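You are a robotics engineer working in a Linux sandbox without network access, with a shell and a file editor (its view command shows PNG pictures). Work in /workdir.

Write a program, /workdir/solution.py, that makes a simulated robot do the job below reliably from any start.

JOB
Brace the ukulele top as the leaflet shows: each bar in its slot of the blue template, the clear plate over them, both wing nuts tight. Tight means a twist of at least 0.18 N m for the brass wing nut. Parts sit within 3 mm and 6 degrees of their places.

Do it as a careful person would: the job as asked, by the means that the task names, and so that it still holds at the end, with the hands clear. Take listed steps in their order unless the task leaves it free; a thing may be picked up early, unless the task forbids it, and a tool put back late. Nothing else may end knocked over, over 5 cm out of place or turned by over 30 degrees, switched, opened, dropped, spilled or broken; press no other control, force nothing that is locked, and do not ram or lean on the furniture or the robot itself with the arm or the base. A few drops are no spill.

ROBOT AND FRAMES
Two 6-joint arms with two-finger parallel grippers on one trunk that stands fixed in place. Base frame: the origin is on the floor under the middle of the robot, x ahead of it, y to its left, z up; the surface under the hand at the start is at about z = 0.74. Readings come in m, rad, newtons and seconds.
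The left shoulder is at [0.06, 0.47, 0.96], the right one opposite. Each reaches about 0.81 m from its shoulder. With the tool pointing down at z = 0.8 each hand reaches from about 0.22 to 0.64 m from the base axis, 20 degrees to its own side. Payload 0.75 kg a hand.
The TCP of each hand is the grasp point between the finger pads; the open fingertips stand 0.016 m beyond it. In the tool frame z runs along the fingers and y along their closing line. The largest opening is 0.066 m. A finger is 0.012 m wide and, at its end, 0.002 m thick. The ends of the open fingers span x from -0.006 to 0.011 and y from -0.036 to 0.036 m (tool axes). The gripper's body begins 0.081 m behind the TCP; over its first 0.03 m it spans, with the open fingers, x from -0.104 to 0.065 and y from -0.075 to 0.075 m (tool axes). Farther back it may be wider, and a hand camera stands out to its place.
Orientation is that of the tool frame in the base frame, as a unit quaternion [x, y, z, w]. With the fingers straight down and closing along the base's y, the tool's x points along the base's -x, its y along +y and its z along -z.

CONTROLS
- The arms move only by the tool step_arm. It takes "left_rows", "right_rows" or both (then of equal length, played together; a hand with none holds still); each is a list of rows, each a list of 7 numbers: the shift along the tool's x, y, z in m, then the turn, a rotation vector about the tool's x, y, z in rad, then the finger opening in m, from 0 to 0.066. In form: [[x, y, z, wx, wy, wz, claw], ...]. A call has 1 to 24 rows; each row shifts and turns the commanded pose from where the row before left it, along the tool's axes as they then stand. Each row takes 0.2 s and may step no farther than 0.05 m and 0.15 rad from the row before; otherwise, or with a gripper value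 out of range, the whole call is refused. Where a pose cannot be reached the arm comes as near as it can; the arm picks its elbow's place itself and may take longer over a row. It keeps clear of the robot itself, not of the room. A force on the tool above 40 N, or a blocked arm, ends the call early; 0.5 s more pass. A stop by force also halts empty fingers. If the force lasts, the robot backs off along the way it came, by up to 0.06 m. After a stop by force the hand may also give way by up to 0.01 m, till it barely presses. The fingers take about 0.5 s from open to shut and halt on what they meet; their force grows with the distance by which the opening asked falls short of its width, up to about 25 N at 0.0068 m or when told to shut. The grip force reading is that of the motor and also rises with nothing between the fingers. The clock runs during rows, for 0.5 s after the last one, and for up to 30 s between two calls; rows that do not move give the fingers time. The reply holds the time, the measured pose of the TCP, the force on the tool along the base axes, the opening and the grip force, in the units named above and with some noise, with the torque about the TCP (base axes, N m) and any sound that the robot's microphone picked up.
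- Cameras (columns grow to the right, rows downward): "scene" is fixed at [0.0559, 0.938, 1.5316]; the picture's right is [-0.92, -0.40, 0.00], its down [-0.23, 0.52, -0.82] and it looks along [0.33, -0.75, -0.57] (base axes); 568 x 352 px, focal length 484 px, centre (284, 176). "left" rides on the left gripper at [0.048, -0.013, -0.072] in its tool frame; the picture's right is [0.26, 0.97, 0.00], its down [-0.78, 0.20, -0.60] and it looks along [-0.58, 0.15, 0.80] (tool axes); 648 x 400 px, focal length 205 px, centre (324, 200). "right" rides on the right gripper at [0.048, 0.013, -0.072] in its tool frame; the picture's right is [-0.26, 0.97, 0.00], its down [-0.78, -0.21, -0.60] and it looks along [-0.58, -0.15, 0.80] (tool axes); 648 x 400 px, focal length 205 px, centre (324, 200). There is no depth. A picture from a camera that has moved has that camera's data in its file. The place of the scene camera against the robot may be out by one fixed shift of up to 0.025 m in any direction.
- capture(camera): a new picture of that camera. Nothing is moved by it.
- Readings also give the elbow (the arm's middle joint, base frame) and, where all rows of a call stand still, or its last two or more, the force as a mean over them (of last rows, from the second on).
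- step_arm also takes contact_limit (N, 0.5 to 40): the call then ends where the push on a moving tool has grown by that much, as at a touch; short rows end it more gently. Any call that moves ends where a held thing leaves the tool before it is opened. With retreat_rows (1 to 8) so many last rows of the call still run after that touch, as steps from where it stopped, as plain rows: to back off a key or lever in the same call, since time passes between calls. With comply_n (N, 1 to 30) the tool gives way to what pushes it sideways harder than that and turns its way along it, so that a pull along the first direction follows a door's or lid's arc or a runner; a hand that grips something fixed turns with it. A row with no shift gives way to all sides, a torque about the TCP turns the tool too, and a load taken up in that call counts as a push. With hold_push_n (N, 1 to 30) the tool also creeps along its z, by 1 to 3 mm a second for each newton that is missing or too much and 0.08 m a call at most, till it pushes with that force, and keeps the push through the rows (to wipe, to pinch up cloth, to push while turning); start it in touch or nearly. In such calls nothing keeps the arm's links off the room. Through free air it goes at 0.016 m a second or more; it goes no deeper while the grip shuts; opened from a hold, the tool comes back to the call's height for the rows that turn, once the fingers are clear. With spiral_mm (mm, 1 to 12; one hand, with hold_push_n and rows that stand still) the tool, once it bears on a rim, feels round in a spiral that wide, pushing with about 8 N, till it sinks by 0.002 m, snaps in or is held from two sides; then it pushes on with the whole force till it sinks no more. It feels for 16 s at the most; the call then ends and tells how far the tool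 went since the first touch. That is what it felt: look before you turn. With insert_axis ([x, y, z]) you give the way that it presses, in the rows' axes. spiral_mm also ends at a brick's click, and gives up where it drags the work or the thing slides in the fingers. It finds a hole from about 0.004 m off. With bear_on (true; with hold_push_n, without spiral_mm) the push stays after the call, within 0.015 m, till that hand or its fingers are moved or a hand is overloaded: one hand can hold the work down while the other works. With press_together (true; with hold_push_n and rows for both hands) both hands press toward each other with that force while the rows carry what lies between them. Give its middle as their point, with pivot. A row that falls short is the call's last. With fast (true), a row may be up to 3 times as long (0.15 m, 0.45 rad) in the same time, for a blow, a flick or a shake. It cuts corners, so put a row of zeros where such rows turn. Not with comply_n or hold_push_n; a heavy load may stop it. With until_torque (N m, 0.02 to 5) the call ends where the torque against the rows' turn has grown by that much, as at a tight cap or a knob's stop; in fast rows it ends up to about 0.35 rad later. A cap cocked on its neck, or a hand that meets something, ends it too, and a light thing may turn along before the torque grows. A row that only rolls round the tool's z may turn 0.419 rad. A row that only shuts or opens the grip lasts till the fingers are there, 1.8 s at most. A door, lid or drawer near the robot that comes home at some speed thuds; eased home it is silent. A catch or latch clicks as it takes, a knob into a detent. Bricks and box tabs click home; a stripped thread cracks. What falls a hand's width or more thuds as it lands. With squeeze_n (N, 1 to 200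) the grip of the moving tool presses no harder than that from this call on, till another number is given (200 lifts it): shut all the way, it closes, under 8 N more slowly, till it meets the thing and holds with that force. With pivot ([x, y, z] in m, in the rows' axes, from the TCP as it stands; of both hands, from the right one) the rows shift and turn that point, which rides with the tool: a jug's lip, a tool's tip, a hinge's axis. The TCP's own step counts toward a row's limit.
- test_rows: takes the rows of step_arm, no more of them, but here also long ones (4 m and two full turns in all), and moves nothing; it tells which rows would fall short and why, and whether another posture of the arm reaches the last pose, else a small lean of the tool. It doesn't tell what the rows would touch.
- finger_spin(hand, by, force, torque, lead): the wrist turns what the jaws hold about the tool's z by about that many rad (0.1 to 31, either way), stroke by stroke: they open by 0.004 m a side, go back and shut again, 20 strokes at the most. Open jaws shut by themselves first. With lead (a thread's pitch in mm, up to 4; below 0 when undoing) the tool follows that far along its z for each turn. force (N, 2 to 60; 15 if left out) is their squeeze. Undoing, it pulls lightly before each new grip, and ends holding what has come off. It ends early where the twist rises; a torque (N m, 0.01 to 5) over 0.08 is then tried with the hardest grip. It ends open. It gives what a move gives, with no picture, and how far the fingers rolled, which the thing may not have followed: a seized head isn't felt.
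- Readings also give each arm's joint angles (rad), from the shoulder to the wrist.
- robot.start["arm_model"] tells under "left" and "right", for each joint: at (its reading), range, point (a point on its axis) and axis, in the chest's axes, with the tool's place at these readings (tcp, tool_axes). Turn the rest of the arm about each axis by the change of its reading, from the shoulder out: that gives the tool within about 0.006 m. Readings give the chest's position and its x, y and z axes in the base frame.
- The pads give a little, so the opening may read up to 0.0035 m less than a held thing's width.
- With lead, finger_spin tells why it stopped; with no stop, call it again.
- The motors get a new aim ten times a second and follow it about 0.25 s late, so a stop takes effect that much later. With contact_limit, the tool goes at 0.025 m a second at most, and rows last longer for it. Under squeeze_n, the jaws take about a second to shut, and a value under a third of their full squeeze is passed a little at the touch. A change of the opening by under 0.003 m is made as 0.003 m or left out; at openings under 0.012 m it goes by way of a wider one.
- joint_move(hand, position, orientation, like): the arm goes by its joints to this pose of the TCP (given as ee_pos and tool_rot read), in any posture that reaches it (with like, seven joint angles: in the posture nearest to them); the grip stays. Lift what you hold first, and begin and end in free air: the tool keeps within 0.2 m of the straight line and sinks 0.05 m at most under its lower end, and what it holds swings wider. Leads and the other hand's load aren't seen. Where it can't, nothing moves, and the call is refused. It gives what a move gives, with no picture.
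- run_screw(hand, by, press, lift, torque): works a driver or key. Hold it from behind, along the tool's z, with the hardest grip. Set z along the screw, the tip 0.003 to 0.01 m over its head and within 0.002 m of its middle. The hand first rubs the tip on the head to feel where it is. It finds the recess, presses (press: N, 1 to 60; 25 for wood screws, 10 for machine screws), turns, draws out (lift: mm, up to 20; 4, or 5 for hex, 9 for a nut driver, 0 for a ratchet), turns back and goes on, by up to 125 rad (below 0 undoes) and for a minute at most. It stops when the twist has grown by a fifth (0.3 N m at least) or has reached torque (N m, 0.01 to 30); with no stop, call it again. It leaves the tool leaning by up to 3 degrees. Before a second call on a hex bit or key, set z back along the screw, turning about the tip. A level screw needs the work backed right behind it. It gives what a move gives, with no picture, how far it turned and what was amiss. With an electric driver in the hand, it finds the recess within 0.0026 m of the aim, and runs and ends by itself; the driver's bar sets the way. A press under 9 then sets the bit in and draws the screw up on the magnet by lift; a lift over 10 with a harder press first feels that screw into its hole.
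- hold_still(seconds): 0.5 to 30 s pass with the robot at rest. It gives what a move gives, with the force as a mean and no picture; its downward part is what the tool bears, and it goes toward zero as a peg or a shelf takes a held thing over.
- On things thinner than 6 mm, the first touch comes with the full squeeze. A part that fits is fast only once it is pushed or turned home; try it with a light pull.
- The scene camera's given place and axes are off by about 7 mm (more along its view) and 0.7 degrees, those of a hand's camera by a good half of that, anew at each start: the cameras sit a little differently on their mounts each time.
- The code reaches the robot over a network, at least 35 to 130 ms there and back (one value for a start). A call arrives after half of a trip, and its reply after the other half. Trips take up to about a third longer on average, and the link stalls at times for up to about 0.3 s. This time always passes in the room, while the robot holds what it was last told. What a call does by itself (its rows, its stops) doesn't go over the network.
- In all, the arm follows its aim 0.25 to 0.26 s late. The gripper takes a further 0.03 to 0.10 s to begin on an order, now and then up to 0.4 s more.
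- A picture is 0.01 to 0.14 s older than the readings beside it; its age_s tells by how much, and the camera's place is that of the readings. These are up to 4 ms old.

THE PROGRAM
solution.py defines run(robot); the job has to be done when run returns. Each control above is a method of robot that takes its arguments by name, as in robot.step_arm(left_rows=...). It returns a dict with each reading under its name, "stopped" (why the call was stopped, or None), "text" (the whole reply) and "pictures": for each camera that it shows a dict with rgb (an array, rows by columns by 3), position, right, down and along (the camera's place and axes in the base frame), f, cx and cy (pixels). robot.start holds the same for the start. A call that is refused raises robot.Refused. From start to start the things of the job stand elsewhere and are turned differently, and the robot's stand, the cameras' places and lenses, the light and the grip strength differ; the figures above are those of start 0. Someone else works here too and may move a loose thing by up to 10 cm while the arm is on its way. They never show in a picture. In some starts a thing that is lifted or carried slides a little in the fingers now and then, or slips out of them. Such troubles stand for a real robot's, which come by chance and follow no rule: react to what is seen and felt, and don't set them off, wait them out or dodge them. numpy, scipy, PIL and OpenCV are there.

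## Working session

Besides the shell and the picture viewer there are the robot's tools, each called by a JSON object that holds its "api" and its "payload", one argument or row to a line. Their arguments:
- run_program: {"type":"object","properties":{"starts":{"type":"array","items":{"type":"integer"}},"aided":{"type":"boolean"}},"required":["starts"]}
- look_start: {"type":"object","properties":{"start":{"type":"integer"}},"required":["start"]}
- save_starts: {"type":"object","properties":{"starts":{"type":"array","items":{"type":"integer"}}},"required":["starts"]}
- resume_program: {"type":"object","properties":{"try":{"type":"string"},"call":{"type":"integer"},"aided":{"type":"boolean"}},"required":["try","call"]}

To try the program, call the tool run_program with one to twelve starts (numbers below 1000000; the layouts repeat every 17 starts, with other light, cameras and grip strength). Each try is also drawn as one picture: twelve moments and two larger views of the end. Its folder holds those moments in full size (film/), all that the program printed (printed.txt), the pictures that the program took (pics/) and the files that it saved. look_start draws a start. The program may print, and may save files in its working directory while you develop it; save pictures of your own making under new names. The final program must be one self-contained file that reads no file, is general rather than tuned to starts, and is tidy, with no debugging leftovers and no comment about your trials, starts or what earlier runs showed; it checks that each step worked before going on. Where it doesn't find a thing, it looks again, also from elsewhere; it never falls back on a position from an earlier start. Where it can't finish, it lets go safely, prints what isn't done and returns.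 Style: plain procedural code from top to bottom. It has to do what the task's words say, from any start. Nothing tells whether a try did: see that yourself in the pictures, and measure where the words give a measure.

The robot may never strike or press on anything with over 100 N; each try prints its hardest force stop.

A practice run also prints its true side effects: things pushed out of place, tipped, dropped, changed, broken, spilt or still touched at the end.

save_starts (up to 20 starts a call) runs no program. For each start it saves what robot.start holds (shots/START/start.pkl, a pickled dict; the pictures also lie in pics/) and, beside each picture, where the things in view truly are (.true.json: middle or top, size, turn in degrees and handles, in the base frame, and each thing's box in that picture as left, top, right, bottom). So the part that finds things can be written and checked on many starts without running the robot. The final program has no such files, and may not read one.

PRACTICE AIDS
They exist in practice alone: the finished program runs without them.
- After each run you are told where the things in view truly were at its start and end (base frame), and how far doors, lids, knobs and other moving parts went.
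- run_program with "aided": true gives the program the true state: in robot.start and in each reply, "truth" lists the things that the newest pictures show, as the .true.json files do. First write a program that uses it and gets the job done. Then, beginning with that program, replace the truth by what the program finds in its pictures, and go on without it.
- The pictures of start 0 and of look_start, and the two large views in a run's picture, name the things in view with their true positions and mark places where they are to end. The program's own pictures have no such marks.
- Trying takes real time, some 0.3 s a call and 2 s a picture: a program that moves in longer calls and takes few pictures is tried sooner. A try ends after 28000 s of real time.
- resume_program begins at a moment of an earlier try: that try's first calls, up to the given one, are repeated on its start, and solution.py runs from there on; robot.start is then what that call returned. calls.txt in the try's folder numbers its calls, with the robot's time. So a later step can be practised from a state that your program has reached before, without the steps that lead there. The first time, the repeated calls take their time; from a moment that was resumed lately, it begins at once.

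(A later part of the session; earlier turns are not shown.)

```bash
cd /workdir; cat src/28_survey.py src/30_grasp.py
```

```text
# ---------------------------------------------------------------- looking around

BAR_SIDE = [(-0.115, 0.25), (0.0, 0.26), (0.115, 0.26), (0.23, 0.29)]
NUT_SIDE = [(-0.05, -0.225), (0.15, -0.225)]
MIDDLE = [(-0.1, 0.07), (-0.1, -0.1), (0.03, 0.08), (0.03, -0.08), (0.17, 0.09), (0.17, -0.09)]


def gaze(hand, target, distance, heading, pitch=0.0, roll=0.0, ahead=0.3):
    """Tool pose from which the camera has the target in the free part of its picture."""
    axes = about_z(heading) @ about_y(pitch) @ about_x(roll) @ DOWN
    sight = unit(np.array([-ahead, 0.1 * SIDE[hand], 1.0]))
    return target - axes @ (distance * sight + camera_mount(hand)[0]), axes


def from_shoulder(hand, point):
    return point - carry(invert(JOB["jig"]), shoulder(hand))


def bearing(hand, point):
    offset = from_shoulder(hand, point)
    return np.arctan2(offset[1], offset[0])


def nearer_hand(point):
    return min(HANDS, key=lambda hand: norm(from_shoulder(hand, point)))


def look_at(hand, target, distance, heading, sight=-UP):
    """Look at a target, as nearly as reach and room allow along this line of sight and with the
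    hand turned to this heading. Returns a list of the one view, or an empty one."""
    options = []
    for swing in (0, -0.4, 0.4, -0.8, 0.8, -1.3, 1.3, -2, 2):
        for pitch in np.arange(-0.9, 0.76, 0.15):
            for roll in np.arange(-0.75, 0.76, 0.25):
                for farther in (0, 0.03, 0.07):
                    pose = gaze(hand, target, distance + farther, heading + swing, pitch, roll, 0.23)
                    seen = unit(target - carry(pose, ARM[hand]["mount"][0]))
                    options.append((norm(seen - sight) + 0.25 * abs(swing) + 5 * farther, pose))
    cloud, solids = hand_points(WIDE), obstacles(hand)
    for _, pose in sorted(options, key=lambda option: option[0]):
        if reachable(hand, pose, WIDE) and clearance(pose, cloud, solids) > 0.02:
            travel(hand, pose, WIDE)
            return [look(hand)]
    return []


def look_from_both_sides(hand, pose, distance=0.15, swing=0.0):
    """Two close views of a part, from either side of its length."""
    park(OTHER[hand])
    across = about_z(heading_of(pose) + swing)[:, 1]
    sights = [unit(0.65 * side * across - UP) for side in (1, -1)]
    return [view for sight in sights for view in look_at(hand, pose[0], distance, bearing(hand, pose[0]), sight)]


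def scan(hand, spots, swing):
    """Look down twice at each of those spots of the bench that are on this hand's side."""
    spots = [np.array([x, y, 0.01]) for x, y in spots]
    spots = [spot for spot in spots if nearer_hand(spot) == hand]
    if spots:
        park(OTHER[hand])
    return ([view for spot in spots for view in look_at(hand, spot, 0.21, swing - SIDE[hand] * np.pi / 2)]
            + [view for spot in spots[::-1] for view in look_at(hand, spot, 0.19, swing)])


def forget(thing):
    """Strike a part from the known things; the search for it will start where it was."""
    JOB["last"], thing["hand"] = pose_of(thing)[0], None
    JOB["things"] = [other for other in JOB["things"] if other is not thing]


def loose(kind):
    return [thing for thing in JOB["things"] if thing["kind"] == kind and not thing["done"]]


def next_part(kind):
    """The part of this kind to work on. If none is known, it is searched for, first where one
    was last, then over the whole bench, each time from other sides."""
    views, spots = [], BAR_SIDE + MIDDLE + NUT_SIDE
    for sweep, least in enumerate((0.6, 0.55, 0.42)):
        if loose(kind):
            break
        if sweep:
            JOB["things"] = [thing for thing in JOB["things"] if thing["done"] or thing["hand"] or thing["kind"] == "plate"]
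        nearest = [JOB["last"][:2]] + sorted(spots, key=lambda spot: norm(spot - JOB["last"][:2]))[:3]
        views += [view for hand in HANDS for view in scan(hand, spots if sweep else nearest, 0.7 * (sweep % 2) - 0.35 * sweep)]
        search_bench(views, least)
    if not loose(kind):
        JOB["barren"] = []
        raise Setback(f"no {kind} is to be seen")
    return max(loose(kind), key=lambda thing: (bool(thing["hand"]), thing["tries"] > 0, thing["pose"][1][2, 2] > 0.9, thing["share"]))


def study(hand, thing):
    """Make sure from close by that a part is there, and of how it lies."""
    kind, pose = thing["kind"], thing["pose"]
    views = look_from_both_sides(hand, pose, 0.2 if kind == "plate" else 0.15)
    for again in (False, True):
        if again:
            views += look_from_both_sides(hand, pose, 0.17, 0.9)
        near = [pose] + [guess for swing in (0, -0.25, 0.25)[:1 + 2 * again] for guess in guesses(kind, pose[0], heading_of(pose) + swing)]
        found, share = examine(views, kind, near, (16 if again else 8) * MM)
        log("study", kind, show(found), share, true_near(kind, found[0]))
        if share > (0.5 if again else 0.68):
            thing.update(pose=grounded(kind, found), share=max(share, thing["share"]))
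            return
    if not thing["tries"] and thing["share"] < 0.7:
        JOB["barren"].append(pose[0])
    forget(thing)
    raise Setback(f"the {kind} is not where it was seen")


# ---------------------------------------------------------------- getting ready

def begin(robot):
    JOB.clear()
    JOB.update(robot=robot, jig=(np.array([0.4, 0.0, 0.74]), np.eye(3)), place=HERE, filled=[], things=[], barren=[],
               last=np.zeros(3), chance=np.random.default_rng(0))
    JOB["bottles"] = [{"kind": kind, "pose": (np.array([x, 0.34, HALF[kind][2]]), np.eye(3)), "hand": None, "home": None}
                      for kind, x in BOTTLE_ROW.items()]
    for hand in HANDS:
        ARM[hand] = {"fit": np.zeros(len(PRIOR)), "sightings": [], "tips": [], "barred": [], "opening": WIDE, "trim": DROOP.copy()}
    note(robot.start)
    for hand in HANDS:
        take_over(hand)
        picture = robot.start["pictures"][hand]
        axes = Rotation.from_matrix(np.array([picture["right"], picture["down"], picture["along"]]).T).as_matrix()
        ARM[hand]["mount"] = compose(invert(ARM[hand]["command"]), (np.array(picture["position"]), axes))


def locate_jig():
    """Find the jig roughly, from where the hands are or else from above the bench's middle."""
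    guess = JOB["jig"]
    for hand, y in [(None, 0), ("left", 0.12), ("right", -0.12), ("left", -0.03), ("right", 0.03)]:
        if hand:
            park(OTHER[hand])
            travel(hand, gaze(hand, np.array([0, y, 0.03]), 0.33, 0.0, ahead=0.4))
        found = []
        for view in map(look, [hand] if hand else HANDS):
            read = compose(guess, view["camera"])
            found.append((search_jig(view, 0.25)[0], compose(read, invert(view["camera"]))))
        agree, pose = max(found, key=lambda sighting: sighting[0])
        log("jig", agree, show(pose))
        if agree >= 80:
            JOB["jig"] = np.r_[pose[0][:2], guess[0][2]], about_z(heading_of(pose))
            return
    raise Setback("the jig is not to be seen")


def learn_arm(hand):
    """Look at the jig from postures far apart, and fit the arm's errors to what is seen."""
    park(OTHER[hand])
    arm, cloud, solids = ARM[hand], hand_points(WIDE), obstacles(hand)
    poses = [gaze(hand, 0.03 * UP, distance, bearing(hand, np.zeros(3)) + heading, pitch, roll)
             for distance in (0.19, 0.26) for heading in (-1.8, -0.9, 0, 0.9, 1.8)
             for pitch in (-0.4, 0, 0.35) for roll in (-0.45, 0, 0.45)]
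    poses = [pose for pose in poses if reachable(hand, pose, WIDE) and clearance(pose, cloud, solids) > 0.04]
    spread = np.array([joints_for(hand, pose) for pose in poses]) * [4, 3, 2, 1.5, 1.5, 0.6]
    order = [int(np.argmin(norm(spread - spread.mean(0))))]
    while len(order) < 14:
        order.append(int(np.argmax(np.min([norm(spread - spread[i]) for i in order], 0))))
    views = []
    for i in sorted(order[:8], key=lambda i: spread[i, 5]) + order[8:]:
        travel(hand, poses[i])
        views.append(look(hand))
        find_fingertips(hand, views)
        calibrate(hand)
        views[-1].update(camera=camera_at(hand, arm["q"]), clear=clear_of_fingers(views[-1]))
        trial = dict(views[-1])
        agree, share, information = search_jig(trial, 0.06) if len(arm["sightings"]) < 5 else track_jig(trial, (8, 6, 4, 3, 2, 2), (0.01, 0.03))
        log("calib", hand, agree, round(share, 2), difference(trial["camera"], views[-1]["camera"]) * 1000, len(arm["tips"]))
        if agree >= 100 and share > 0.35:
            doubt = 6 * np.linalg.inv(information) + np.diag(np.repeat([0.35 * MM, 0.06 * DEG], 3) ** 2)
            arm["sightings"].append((arm["q"], trial["camera"], np.linalg.cholesky(np.linalg.inv(doubt)).T))
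            calibrate(hand)
        if len(arm["sightings"]) >= 8 and arm["tips"]:
            break
    if len(arm["sightings"]) < 5 or not arm["tips"]:
        raise Setback(f"the {hand} camera shows too little of the jig or of the fingers")
    for view in views:
        view["camera"] = camera_at(hand, view["q"])
    return views


def get_ready():
    """Find the jig, calibrate both arms on it, and find the parts."""
    if not any(ARM[hand]["sightings"] for hand in HANDS):
        locate_jig()
    for hand in HANDS:
        park(hand)
    views = []
    for hand in ("right", "left"):
        views += learn_arm(hand) + scan(hand, BAR_SIDE + NUT_SIDE, 0.0)
    search_bench(views, 0.55)
    next_part("plate")


# ---------------------------------------------------------------- taking hold

PAD_GIVE = 1.1 * MM                         # the opening reads this much under a held part's width
LEANS = np.arange(-49, 50, 7) * DEG
SKEWS = np.arange(-35, 36, 7) * DEG
TWISTS = np.array([-50, -35, -18, 18, 35, 50]) * DEG


def grip_at(point, up, across, lean):
    """Tool pose in a part's frame: fingertips at the point, closing along across, coming from up
    and leaning about the closing line."""
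    along = -turn(lean * across) @ up
    axes = np.c_[np.cross(across, along), across, along]
    return point - axes @ TIP, axes


def nut_grips(up, skews):
    """A nut is held by its wing tips, by the hub's sides if it stands, or by the hub's faces if it lies."""
    found, normal = [], unit(up * [0, 1, 1])
    for flip in (1, -1):
        for lean in LEANS:
            dip = abs(np.sin(lean)) * MM
            if up[2] > 0.9:
                sides = grip_at((3 * dip - 5.5 * MM) * UP, UP, np.array([0.0, flip, 0]), lean)
                found.append((lean ** 2, sides if abs(lean) > DEG else (sides[0] * UP, sides[1]), 15 * MM, 6 * MM))
            for skew in skews:
                price, swing = 1 + lean ** 2 + (skew / 0.3) ** 2, turn(skew * np.cross(normal, [1, 0, 0]))
                wings = grip_at(2.5 * (MM * UP + dip * normal), swing @ normal, flip * swing[:, 0], lean)
                beyond = 3.5 * MM + HALF["wing nut"][0] * abs(wings[1][0, 2])
                found.append((price + 8 * (1 - swing @ normal @ up), shifted(wings, beyond * wings[1][:, 2]), 34 * MM, 5 * MM))
                if abs(up[2]) < 0.8:
                    level = unit(UP - up * up[2])
                    swing = turn(skew * np.cross(up, level))
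                    faces = grip_at(NUT_HUB + up * (2 * dip + (2 - 5 * abs(up[2])) * MM), swing @ up, flip * swing @ level, lean)
                    found.append((price, faces, abs(faces[1][2, 1]) * 9 * MM + norm(faces[1][:2, 1]) * 15 * MM, 5.5 * MM))
    return found


def grips(kind, up, skews=SKEWS, places=9, twists=(0.0,)):
    """Ways to hold a part from the side that faces along up (in its own frame), cheapest first.
    The hand may lean along the part, be skewed across it, or be twisted so that the jaws turn it.
    Each is its price, the grip, the width between the fingers, and how deep they go."""
    if kind == "wing nut":
        return sorted(nut_grips(up, skews), key=lambda option: option[0])
    half, found = HALF[kind], []
    face = 1 + int(abs(up[2]) > abs(up[1]))
    normal = np.eye(3)[face] * np.sign(up[face])
    depth = 15 * MM if kind == "plate" else min(8.5 * MM, 2 * half[face] - 1.5 * MM)
    offsets = np.linspace(-1, 1, places) * (half[0] - 10 * MM) * (places > 1)
    for skew, twist, lean, flip in product(skews, twists, LEANS, (1, -1)):
        top, across = (turn(twist * normal) @ about_x(skew) @ axis for axis in (normal, np.cross(normal, [flip, 0, 0])))
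        edge, side = about_z(abs(skew))[:2, :2] @ [half[face], half[3 - face]]
        grip = grip_at(top * (edge - depth + 5 * MM * abs(np.sin(lean))), top, across, lean)
        price = lean ** 2 + (skew / 0.25) ** 2 + (twist / 0.5) ** 2 + 2 * (1 - top @ up)
        width = 2 * side / np.cos(twist) + 12 * MM * abs(np.tan(twist))
        found += [(price + ((abs(offset) - 11 * MM * (normal[2] < 1)) / 0.06) ** 2, shifted(grip, [offset, 0, 0]), width, depth) for offset in offsets]
    return sorted(found, key=lambda option: option[0])


def squared(kind, grip, gap=None):
    """The grip once the jaws are shut: they centre the part and turn two of its sides to the pads,
    or jam on two edges. The gap between them tells which. A nut's wing tips stay as they are."""
    position, axes = invert(grip)
    half = HALF[kind]
    spans = list(np.diag(half))
    if gap is not None and kind not in ("plate", "wing nut"):
        spans += [half * [0, 1, 1], half * [0, 1, -1]]
    span = min(spans, key=lambda span: np.arccos(min(abs(axes[1] @ unit(span)), 1))
               + (0 if gap is None else min(abs(2 * norm(span) - PAD_GIVE - gap) / (3 * MM), 1.0)))
    axis = axes @ unit(span) * np.sign(axes[1] @ span)
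    swing = turn(np.cross(axis, [0, 1, 0]) / np.sinc(np.arccos(min(axis[1], 1)) / np.pi))
    if kind == "wing nut" and span[0]:
        swing = np.eye(3)
    middle = axes @ NUT_HUB * (kind == "wing nut")
    return invert((TIP + (swing @ (position + middle - TIP)) * [1, 0, 1] - swing @ middle, swing @ axes))


def fit_fingers(pose, width, depth, floors, others):
    """The widest opening and the deepest reach for which there is room at a grasp:
    their price, the opening, and how far short of the full depth the fingers stay."""
    options = [(extra + 8 * MM / (depth - short), width + spare * MM, short)
               for spare, extra in ((16, 0), (10, 0.3), (6, 1), (3.5, 2)) for short in np.linspace(0, depth - 1.2 * MM, int(depth / (1.3 * MM)) + 1)]
    best = (np.inf, None, None)
    for price, opening, short in options[-1:] + sorted(options[:-1]):
        if price < best[0]:
            at, (points, margins) = shifted(pose, short * UP), hand_points(opening)
            room = distances(carry(at, points), others)
            if np.all(room > 0.35 * margins - 0.5 * MM) and clearance(at, (points, margins), floors) > -0.7 * MM:
                best = min(best, (price + 0.5 * max(0.0, 3 * MM - (room - margins).min()) / MM, opening, short), key=lambda option: option[0])
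            elif best[1] is None:
                break
    return best


def turned_by_jaws(kind, pose, jaws):
    """Where a bar lies once jaws that stand twisted to it have shut."""
    tip = carry(jaws, TIP)
    twist = (np.arctan2(jaws[1][1, 1], jaws[1][0, 1]) - heading_of(pose)) % np.pi - np.pi / 2
    return compose((tip, about_z(twist)), shifted(pose, -tip)) if abs(twist) > 10 * DEG and kind != "wing nut" else pose


def choose_grip(thing, sequel, twists=(0.0,)):
    """The cheapest way to pick a part up; sequel(hand, grip) prices what is then to be done with it.
    Returns the price, hand, grip, opening, and the depth of the hold; an infinite price if there is none."""
    kind, up = thing["kind"], thing["pose"][1][2]
    floors, others, best = supports(), clutter(thing), (np.inf, None)
    for price, grip, width, depth in grips(kind, up, twists=twists):
        if price + 0.5 > best[0]:
            break
        pose = compose(thing["pose"], grip)
        if any(twists) and distances(spine(kind, turned_by_jaws(kind, thing["pose"], pose)) + 2 * MM * UP, floors + others).min() < 5 * MM:
            continue
        for hand in HANDS:
            total = price + strain(hand, pose, width + 16 * MM) + 0.3 * thing["tries"] * JOB["chance"].random()
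            if total + 0.5 < best[0] and total + 0.5 + sequel(hand, squared(kind, grip)) < best[0]:
                extra, opening, short = fit_fingers(pose, width, depth, floors, others)
                if total + extra < best[0] and reachable(hand, shifted(pose, 0.04 * UP), opening):
                    final = shifted(grip, short * up)
                    total += extra + sequel(hand, squared(kind, final))
                    best = min(best, (total, hand, final, opening, depth - short), key=lambda option: option[0])
    log("plan", kind, best[0], *([best[1], show(best[2]), best[3] * 1000, best[4] * 1000] if best[1] else []))
    return best


def refine(kind, pose, view, height=1 * MM):
    """The pose of a part that should be just ahead of the fingers, and the share that agrees."""
    swing = 3 * MM / HALF[kind][0]
    turned = [nudged(pose, np.r_[0, 0, 0, 0, 0, angle]) for angle in np.linspace(-swing, swing, 5)]
    tint = tint_of(kind, pose[0])
    _, start = search_body([view], SHAPES[kind], turned, tint, level_shifts(7 * MM, 0.75 * MM))[0]
    spread = np.array([5 * MM, 5 * MM, height, 0.7 * DEG, 0.7 * DEG, swing])
    found, share, _ = fit_body([view], SHAPES[kind], start, tint, (4, 3, 2, 2), spread, slack=0.1 * MM)
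    log("refine", kind, show(found), share, difference(found, pose)[:3] * 1000, true_near(kind, found[0]))
    return found, share


def shut_on(hand, kind, pose):
    """Shut the jaws on a part at this pose. Returns the grip, or None if they hold nothing."""
    set_fingers(hand, 0)
    log("gap", kind, ARM[hand]["gap"] * 1000, difference(aim_of(hand), tool(hand))[:3] * 1000, ARM[hand]["force"])
    return squared(kind, compose(invert(pose), tool(hand)), ARM[hand]["gap"]) if ARM[hand]["gap"] > 3 * MM else None


def withdraw(hand, opening, way=UP):
    """Open the fingers and draw them away."""
    set_fingers(hand, opening)
    path = line(hand, tool(hand), shifted(tool(hand), 0.04 * way), 8 * MM)
    follow(hand, [np.clip(q, JOINT_LOW, JOINT_HIGH) for q in path])


def grasp(thing, hand, grip, opening, depth):
    """Take hold of a part where it lies."""
    kind = thing["kind"]
    thing["tries"] += 1
    park(OTHER[hand])
    travel(hand, shifted(compose(thing["pose"], grip), 0.035 * UP), opening)
    found, share = refine(kind, thing["pose"], look(hand))
    if share < 0.4:
        raise Setback(f"the {kind} does not show between the fingers")
    thing["pose"] = found
    pose = compose(found, grip)
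    settle(hand, shifted(pose, 0.016 * UP), tolerance=min(1.5 * MM, (opening - 4 * MM) / 14))
    close_in(hand, shifted(pose, -0.5 * max(0.0, 5 * MM - depth) * UP))
    grip = shut_on(hand, kind, turned_by_jaws(kind, found, pose))
    if grip is None:
        withdraw(hand, opening)
        if thing["share"] < 0.65:
            JOB["barren"].append(found[0])
            forget(thing)
        raise Setback(f"the fingers missed the {kind}")
    thing.update(hand=hand, grip=grip)


def inspect_grip(thing, view):
    """Make sure that a part is still held, and fit its outline in the hand's own picture."""
    kind, pose = thing["kind"], invert(thing["grip"])
    if view["gap"] < 3 * MM:
        raise Setback(f"the {kind} has slipped out")
    own, parts, tint = [{**view, "camera": camera_mount(view["hand"])}], SHAPES[kind], tint_of(kind)
    along = unit(np.array([pose[1][0, 0], 0, pose[1][2, 0]]) if kind != "wing nut" else np.array([1.0, 0, 0]))
    frame = None, np.c_[along, [0, 1, 0], np.cross(along, [0, 1, 0])]
    found, share, _ = fit_body(own, parts, pose, tint, (8, 6, 4, 3, 2, 2), spread_of(frame, (4, 0.4, 0.8), (1.5, 0.8, 0.7)), slack=0.05 * MM)
    if share < 0.7:
        tipped = [compose((TIP, about_y(angle * DEG)), shifted(pose, -TIP)) for angle in range(-30, 31, 3)]
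        shifts = level_grid(np.arange(-14, 15) * MM, np.arange(-4, 7, 2) * MM, 0.0).reshape(-1, 3) @ frame[1][:, [0, 2, 1]].T
        _, start = search_body(own, parts, tipped, tint, shifts)[0]
        slid, better, _ = fit_body(own, parts, start, tint, (4, 3, 2, 2), spread_of(frame, (3, 0.4, 1.5), (1.5, 2, 0.7)), slack=0.05 * MM)
        log("  slid?", better, difference(slid, pose) * 1000)
        if better > share + 0.15:
            found, share = slid, better
    log("grip", kind, share, difference(found, pose) * 1000, show(compose(tool(view["hand"]), found)), true_near(kind, pose_of(thing)[0]))
    if share > 0.4:
        thing["grip"] = invert(found)


def lift(thing):
    hand = thing["hand"]
    glide(hand, shifted(aim_of(hand), 0.04 * UP), (4 if thing["kind"] == "plate" else 8) * MM)
    inspect_grip(thing, look(hand))
```

```bash
cd /workdir; cat src/40_move.py
```

```text
# ---------------------------------------------------------------- moving parts about

DETOUR = 4.5                                # the price of putting a part down to take it anew


def placing(hand, kind, grip, targets):
    """The price of setting a part that is held so at the best of these poses on the jig, and that pose."""
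    tip, upright, best = carry(grip, TIP), -grip[1][2, 2], (np.inf, None)
    if abs(grip[1][1, 1]) < 0.95 or upright < (0.97 if kind == "wing nut" else 0.62):
        return best
    price = (tip[0] / (0.03 if kind == "plate" else 0.02)) ** 2 + 3 * (1 - upright) + max(0.0, tip[2] - 2 * MM) / (1.5 * MM)
    for target in targets:
        pose = compose(compose(JOB["place"], target), grip)
        total = price + strain(hand, pose)
        if total < best[0] and reachable(hand, shifted(pose, 0.025 * UP)):
            if "brace" not in kind or clearance(pose, hand_points(15 * MM), clutter()[:2]) > 0:
                best = total, target
    return best


def outlook(hand, kind, grip, targets, detour=DETOUR):
    """The price of what is left to do with a part that is held so."""
    return min(placing(hand, kind, grip, targets)[0], detour * (2 + grip[1][2, 2]))


def free_spots(kind):
    """Poses at which a part would lie flat and alone, with their prices. The bench's edge is near the
    board, and a pale brace hardly shows on the jig's base."""
    prices = {0.0: 2 if "brace" in kind else np.inf, BOARD_TOP: 0, BASE_TOP: 5 * ("brace" in kind)}
    size = (PLATE_SHEET.max(0) if kind == "plate" else HALF[kind]) / MM + (8 if kind == "wing nut" else 5)
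    footprint, solids = fill(block((-size[0], size[0]), (-size[1], size[1]), (0, 0)), 8 * MM), clutter()
    for x in np.arange(-0.123, 0.17, 0.04):
        for y in np.arange(-0.22, 0.27, 0.02):
            for heading in np.arange(0, 360, 45) * DEG:
                pose = compose(JOB["place"], (np.array([x, y, 0]), about_z(heading)))
                points = carry(pose, footprint)
                floor = ground(points)
                price = min(price if abs(floor - top).max() < MM else np.inf for top, price in prices.items())
                if price < np.inf and points[:, 0].min() > -0.135 and distances(points + (floor[0] + 6 * MM) * UP, solids).min() > 12 * MM:
                    yield price, shifted(pose, floor[0] * UP)


def attitudes(kind, grip):
    """How a held part may be turned as it is let go: the price, its axes then, and its axes at rest.
    A nut that is let go at a small tilt falls upright; failing that it can go on its side."""
    if kind != "wing nut" or grip[1][2, 2] < -0.8:
        return [(0.0, np.eye(3), np.eye(3))]
    hinge = unit(np.cross(UP, grip[1][:, 2]))
    return ([(4 * tilt ** 2, turn(tilt * hinge), np.eye(3)) for tilt in np.array([0, 14, 26, 34]) * DEG]
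            + [(1.0, about_x(roll), about_x(roll)) for roll in np.array([90, -90, 125, -125]) * DEG])


def spare_of(kind):
    """How far the fingers open past a part's width to let go of it."""
    return (5 if kind == "wing nut" else 10) * MM


def choose_spot(thing, targets):
    """The pose in which to put a held part down so that it can be taken anew and set at a target;
    None if the grip allows none."""
    kind, hand, grip = thing["kind"], thing["hand"], thing["grip"]
    cloud, solids, best = hand_points(ARM[hand]["gap"] + spare_of(kind)), obstacles(), (np.inf, None)
    spots = list(free_spots(kind))
    for extra, held, end in attitudes(kind, grip):
        sequels = sorted([(price + outlook(taker, kind, other, targets), taker, other, hand_points(width + 12 * MM))
                          for price, other, width, _ in grips(kind, end[2], [0], 1) for taker in HANDS], key=lambda sequel: sequel[0])
        for rent, spot in spots:
            release, lying = [compose(spot, (height_of(kind, axes) * UP, axes)) for axes in (held, end)]
            pose = compose(release, grip)
            total = rent + strain(hand, pose) + extra * (21 if on_base(spot[0]) else 1)
            if total + sequels[0][0] < best[0] and pose[1][2, 2] < -0.4 and reachable(hand, shifted(pose, 0.03 * UP)):
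                total += np.interp(clearance(pose, cloud, solids), [-4 * MM, -1.5 * MM], [8, 0], left=np.inf)
                for price, taker, other, opened in sequels:
                    again = compose(lying, other)
                    if total + price >= best[0]:
                        break
                    if total + price + strain(taker, again) < best[0] and clearance(shifted(again, 3 * MM * UP), opened, solids) > -1.5 * MM:
                        best = total + price + strain(taker, again), release
    log("spot", kind, best[0], best[1] and show(best[1]))
    return best[1]


def put_down(thing, spot):
    hand = thing["hand"]
    if strain(hand, compose(spot, thing["grip"])) == np.inf:
        raise Setback(f"there is no place to put the {thing['kind']} down")
    park(OTHER[hand])
    travel(hand, shifted(compose(spot, thing["grip"]), 0.025 * UP))
    inspect_grip(thing, look(hand))
    pose = compose(spot, thing["grip"])
    settle(hand, shifted(pose, 7 * MM * UP), 0.01 * UP, 1.5 * MM, 3)
    close_in(hand, pose, 2 * MM)
    thing.update(hand=None, pose=spot, regrip=False)
    withdraw(hand, ARM[hand]["gap"] + spare_of(thing["kind"]), -pose[1][:, 2])


def choose_meeting(thing):
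    """Where the hands can meet so that the empty one takes a part from its upper side.
    Returns the part's pose, the taker's grip and its opening."""
    kind, giver = thing["kind"], thing["hand"]
    holder = hand_solids(thing["grip"], ARM[giver]["gap"]) + hand_solids(thing["grip"], ARM[giver]["gap"] + 10 * MM)
    offers = []
    for price, grip, width, _ in grips(kind, UP, [0]):
        room = clearance(grip, hand_points(width + 18 * MM), holder)
        if abs(grip[1][1, 1]) > 0.95 and room > 0:
            offers.append((price + 0.4 * max(0.0, 7 * MM - room) / MM, grip, width + 18 * MM))
    offers = sorted(offers, key=lambda offer: offer[0])[:40]
    solids, best = obstacles(), (np.inf,)
    middle = carry(invert(JOB["jig"]), np.array([0.3, 0, 0.74]))
    for position in [np.array([x, middle[1], z]) for x in (-0.06, 0.02) for z in (0.15, 0.22)]:
        for swing in np.arange(-90, 91, 30) * DEG:
            for tilt in np.arange(0, 91, 18) * DEG:
                for roll in np.arange(0, 360, 30) * DEG:
                    pose = position, about_z(bearing(giver, position) + swing) @ about_y(-tilt) @ DOWN @ about_z(roll)
                    own = strain(giver, pose) + 5 * position[2]
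                    part = compose(pose, invert(thing["grip"]))
                    for price, grip, opening in offers:
                        if own + price > best[0]:
                            break
                        other = compose(part, grip)
                        total = own + price + strain(OTHER[giver], other)
                        if (total < best[0] and all(reachable(hand, shifted(at, -0.045 * at[1][:, 2]), WIDE) and clearance(at, hand_points(WIDE), solids) > 0.02
                                                    for hand, at in ((giver, pose), (OTHER[giver], other)))):
                            best = total, part, grip, opening
    if best[0] == np.inf:
        raise Setback(f"the hands cannot meet to turn the {kind} upright")
    log("meeting", best[0], show(best[1]), show(best[2]), show(thing["grip"]))
    return best[1:]


def hand_over(thing):
    """Pass a part that lay on its side or back to the other hand, which takes it from its top."""
    kind, giver = thing["kind"], thing["hand"]
    taker = OTHER[giver]
    pose, grip, opening = choose_meeting(thing)
    travel(giver, compose(pose, thing["grip"]))
    inspect_grip(thing, look(giver))
    back = -compose(pose, grip)[1][:, 2]
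    travel(taker, shifted(compose(pose_of(thing), grip), 0.04 * back), opening)
    view, pose = look(taker), pose_of(thing)
    across = level_shifts(6 * MM, 0.75 * MM) @ tool(taker)[1].T
    _, start = search_body([view], SHAPES[kind], [pose], tint_of(kind), across)[0]
    found, share, _ = fit_body([view], SHAPES[kind], start, tint_of(kind), (4, 3, 2, 2), spread_of(tool(taker), (4, 4, 1.5), (3, 3, 3)), slack=0.1 * MM)
    log("offered", share, show(pose), show(found), true_near(kind, pose[0]))
    mark("offered")
    pose = found if share > 0.45 else pose
    settle(taker, shifted(compose(pose, grip), 0.018 * back), 0.015 * back, 1.5 * MM)
    close_in(taker, compose(pose, grip))
    grip = shut_on(taker, kind, pose)
    if grip is None:
        withdraw(taker, opening, back)
        park(taker)
        raise Setback(f"the other hand missed the {kind}")
    thing.update(hand=taker, grip=grip, regrip=True)
    withdraw(giver, ARM[giver]["gap"] + 12 * MM, -tool(giver)[1][:, 2])
    park(giver)
    inspect_grip(thing, look(taker))


def take_bottle(bottle, places):
    """Lift a bottle by its cap, so that it can be stood, unturned, at the first possible of these places.
    Returns that place."""
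    kind, hand, tint = bottle["kind"], nearer_hand(bottle["pose"][0]), np.zeros(4)
    views = look_from_both_sides(hand, bottle["pose"], 0.19, np.pi / 4)
    _, start = search_body(views, SHAPES[kind], [bottle["pose"]], tint, level_shifts(24 * MM, 1.5 * MM))[0]
    pose, share, _ = fit_body(views, SHAPES[kind], start, tint, (4, 3, 2, 2), spread_of(start, (4, 4, 1), (0.3, 0.3, 0.1)))
    log("bottle", share, show(pose), true_near("guitar polish bottle", pose[0]))
    if share < 0.3:
        raise Setback(f"the {kind} is not to be seen")
    bottle["pose"] = np.r_[pose[0][:2], HALF[kind][2]], np.eye(3)
    cap = SHAPES[kind][1].max(0)
    holds = [grip_at(0.68 * cap[2] * UP, UP, about_z(heading * DEG)[:, 0], lean) for heading in range(0, 360, 20) for lean in LEANS[3:-3]]
    opening, solids = 2 * cap[0] + 20 * MM, supports() + clutter(bottle)
    for place in places:
        def price(grip):
            ends = [compose((end, np.eye(3)), grip) for end in (bottle["pose"][0], place)]
            return 3 * grip[1][2, 2] + sum(strain(hand, end, opening) + strain(hand, shifted(end, 0.06 * UP), opening)
                                           + 100 * (clearance(end, hand_points(opening), solids) < 2 * MM) for end in ends)

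        grip = min(holds, key=price)
        if price(grip) < 10:
            break
    else:
        raise Setback(f"the {kind} cannot be moved")
    hold = compose(bottle["pose"], grip)
    log("bottle plan", price(grip), show(hold), place * 1000)
    travel(hand, shifted(hold, 0.045 * UP), opening)
    settle(hand, shifted(hold, 0.024 * UP), tolerance=1.5 * MM)
    close_in(hand, hold)
    set_fingers(hand, 0)
    log("bottle gap", ARM[hand]["gap"] * 1000)
    if abs(ARM[hand]["gap"] + PAD_GIVE - 2 * cap[0]) > 5 * MM:
        withdraw(hand, opening)
        raise Setback(f"the fingers missed the cap of the {kind}")
    bottle.update(hand=hand, grip=compose(invert(bottle["pose"]), tool(hand)), home=bottle["home"] or bottle["pose"])
    glide(hand, shifted(hold, 0.03 * UP), 5 * MM)
    return place


def stand_bottle(bottle, place):
    hand, pose = bottle["hand"], compose((place, np.eye(3)), bottle["grip"])
    travel(hand, shifted(pose, 0.025 * UP))
    settle(hand, shifted(pose, 7 * MM * UP), 0.01 * UP, 1.5 * MM, 3)
    close_in(hand, shifted(pose, -1 * MM * UP), 2 * MM)
    bottle.update(hand=None, pose=(place, np.eye(3)))
    withdraw(hand, ARM[hand]["gap"] + 20 * MM)
    mark("bottle stood")


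def return_bottles():
    for bottle in JOB["bottles"]:
        if bottle["home"]:
            stand_bottle(bottle, take_bottle(bottle, [bottle["home"][0]]))
            bottle["home"] = None


def drag_plate(plate):
    """Press the shut fingers on the plate near one end, and draw it toward that hand's arm."""
    hand = nearer_hand(plate["pose"][0])
    along = plate["pose"][1][:, 0] * np.sign(plate["pose"][1][1, 0]) * SIDE[hand]
    spot = plate["pose"][0] + 0.12 * along + PLATE_SHEET[-1, 2] * UP
    way = np.array([0.143, 0.205 * SIDE[hand], spot[2]]) - spot
    outward = about_z(bearing(hand, spot))
    poses = [grip_at(spot, UP, flip * outward[:, 1], flip * lean) for flip in (1, -1) for lean in LEANS]
    pose = min(poses, key=lambda pose: strain(hand, shifted(pose, -8 * MM * UP)) + 3 * pose[1][2, 2])
    log("drag", hand, show(pose), strain(hand, pose), way * 1000)
    park(OTHER[hand])
    travel(hand, shifted(pose, 0.03 * UP), 0)
    settle(hand, shifted(pose, 0.011 * UP), tolerance=2 * MM)
    sink(hand, pose, np.arange(9, -10, -1.5) * MM)
    glide(hand, shifted(aim_of(hand), -4 * MM * UP), 2 * MM)
    mark("pressed")
    for part in range(4):
        glide(hand, shifted(aim_of(hand), way / 4), 4 * MM)
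        log("  dragged", show(tool(hand)), ARM[hand]["force"])
    plate["pose"] = shifted(plate["pose"], 0.7 * way)
    withdraw(hand, 0)


def shove(thing):
    """Turn a part by shutting the jaws on it at a twist."""
    _, hand, *hold = choose_grip(thing, lambda hand, grip: 0.0, TWISTS)
    if hand is None:
        forget(thing)
        raise Setback(f"neither hand can get at the {thing['kind']}")
    grasp(thing, hand, *hold)
    thing.update(hand=None, pose=grounded(thing["kind"], pose_of(thing)))
    withdraw(hand, hold[1])


def make_room(thing):
    """For a part that no hand can take as it is: set aside the bottle next to it, or else turn the part."""
    bottle = min(JOB["bottles"], key=lambda bottle: norm(bottle["pose"][0] - thing["pose"][0]))
    if bottle["home"] or norm(bottle["pose"][0] - thing["pose"][0]) > 0.11:
        return shove(thing)
    half = HALF[bottle["kind"]]
    places = level_grid(np.arange(-0.1, 0.2, 0.015), np.arange(0.34, 0.4, 0.015), half[2]).reshape(-1, 3)
    places = places[distances(places * [1, 1, 0.3], clutter(bottle)) > half[0] + 10 * MM]
    stand_bottle(bottle, take_bottle(bottle, sorted(places, key=lambda place: -norm(place - thing["pose"][0]))))


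def pick_up(thing, targets, limit):
    """Lift a part by the grip that best suits its targets, after making room for that if need be."""
    kind = thing["kind"]
    for attempt in range(4):
        study(nearer_hand(thing["pose"][0]), thing)
        price, hand, *hold = choose_grip(thing, lambda hand, grip: outlook(hand, kind, grip, targets, limit))
        if kind == "plate" and price > 3 + 2 * attempt and attempt < 3 and thing["pose"][0][2] < BASE_TOP:
            drag_plate(thing)
        elif hand is None:
            make_room(thing)
        else:
            grasp(thing, hand, *hold)
            return lift(thing)
    raise Setback(f"neither hand can get at the {kind}")


def bring(kind, targets):
    """Get a part of this kind into a hand, so held that it can be set at one of these poses on the
    jig. Returns the part and that pose."""
    thing = next_part(kind)
    for detours in range(5):
        limit = DETOUR * (1 + detours + 2 * (kind == "plate"))
        if not thing["hand"]:
            pick_up(thing, targets, limit)
        price, target = placing(thing["hand"], kind, thing["grip"], targets)
        log("held", kind, price)
        if price < limit + 1 and not thing.get("regrip"):
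            return thing, target
        spot = choose_spot(thing, targets)
        if spot is None and kind not in ("plate", "wing nut"):
            mark("before hand-over")
            hand_over(thing)
            spot = choose_spot(thing, targets)
        put_down(thing, spot or thing["pose"])
    raise Setback(f"no good hold on the {kind} was found")
```

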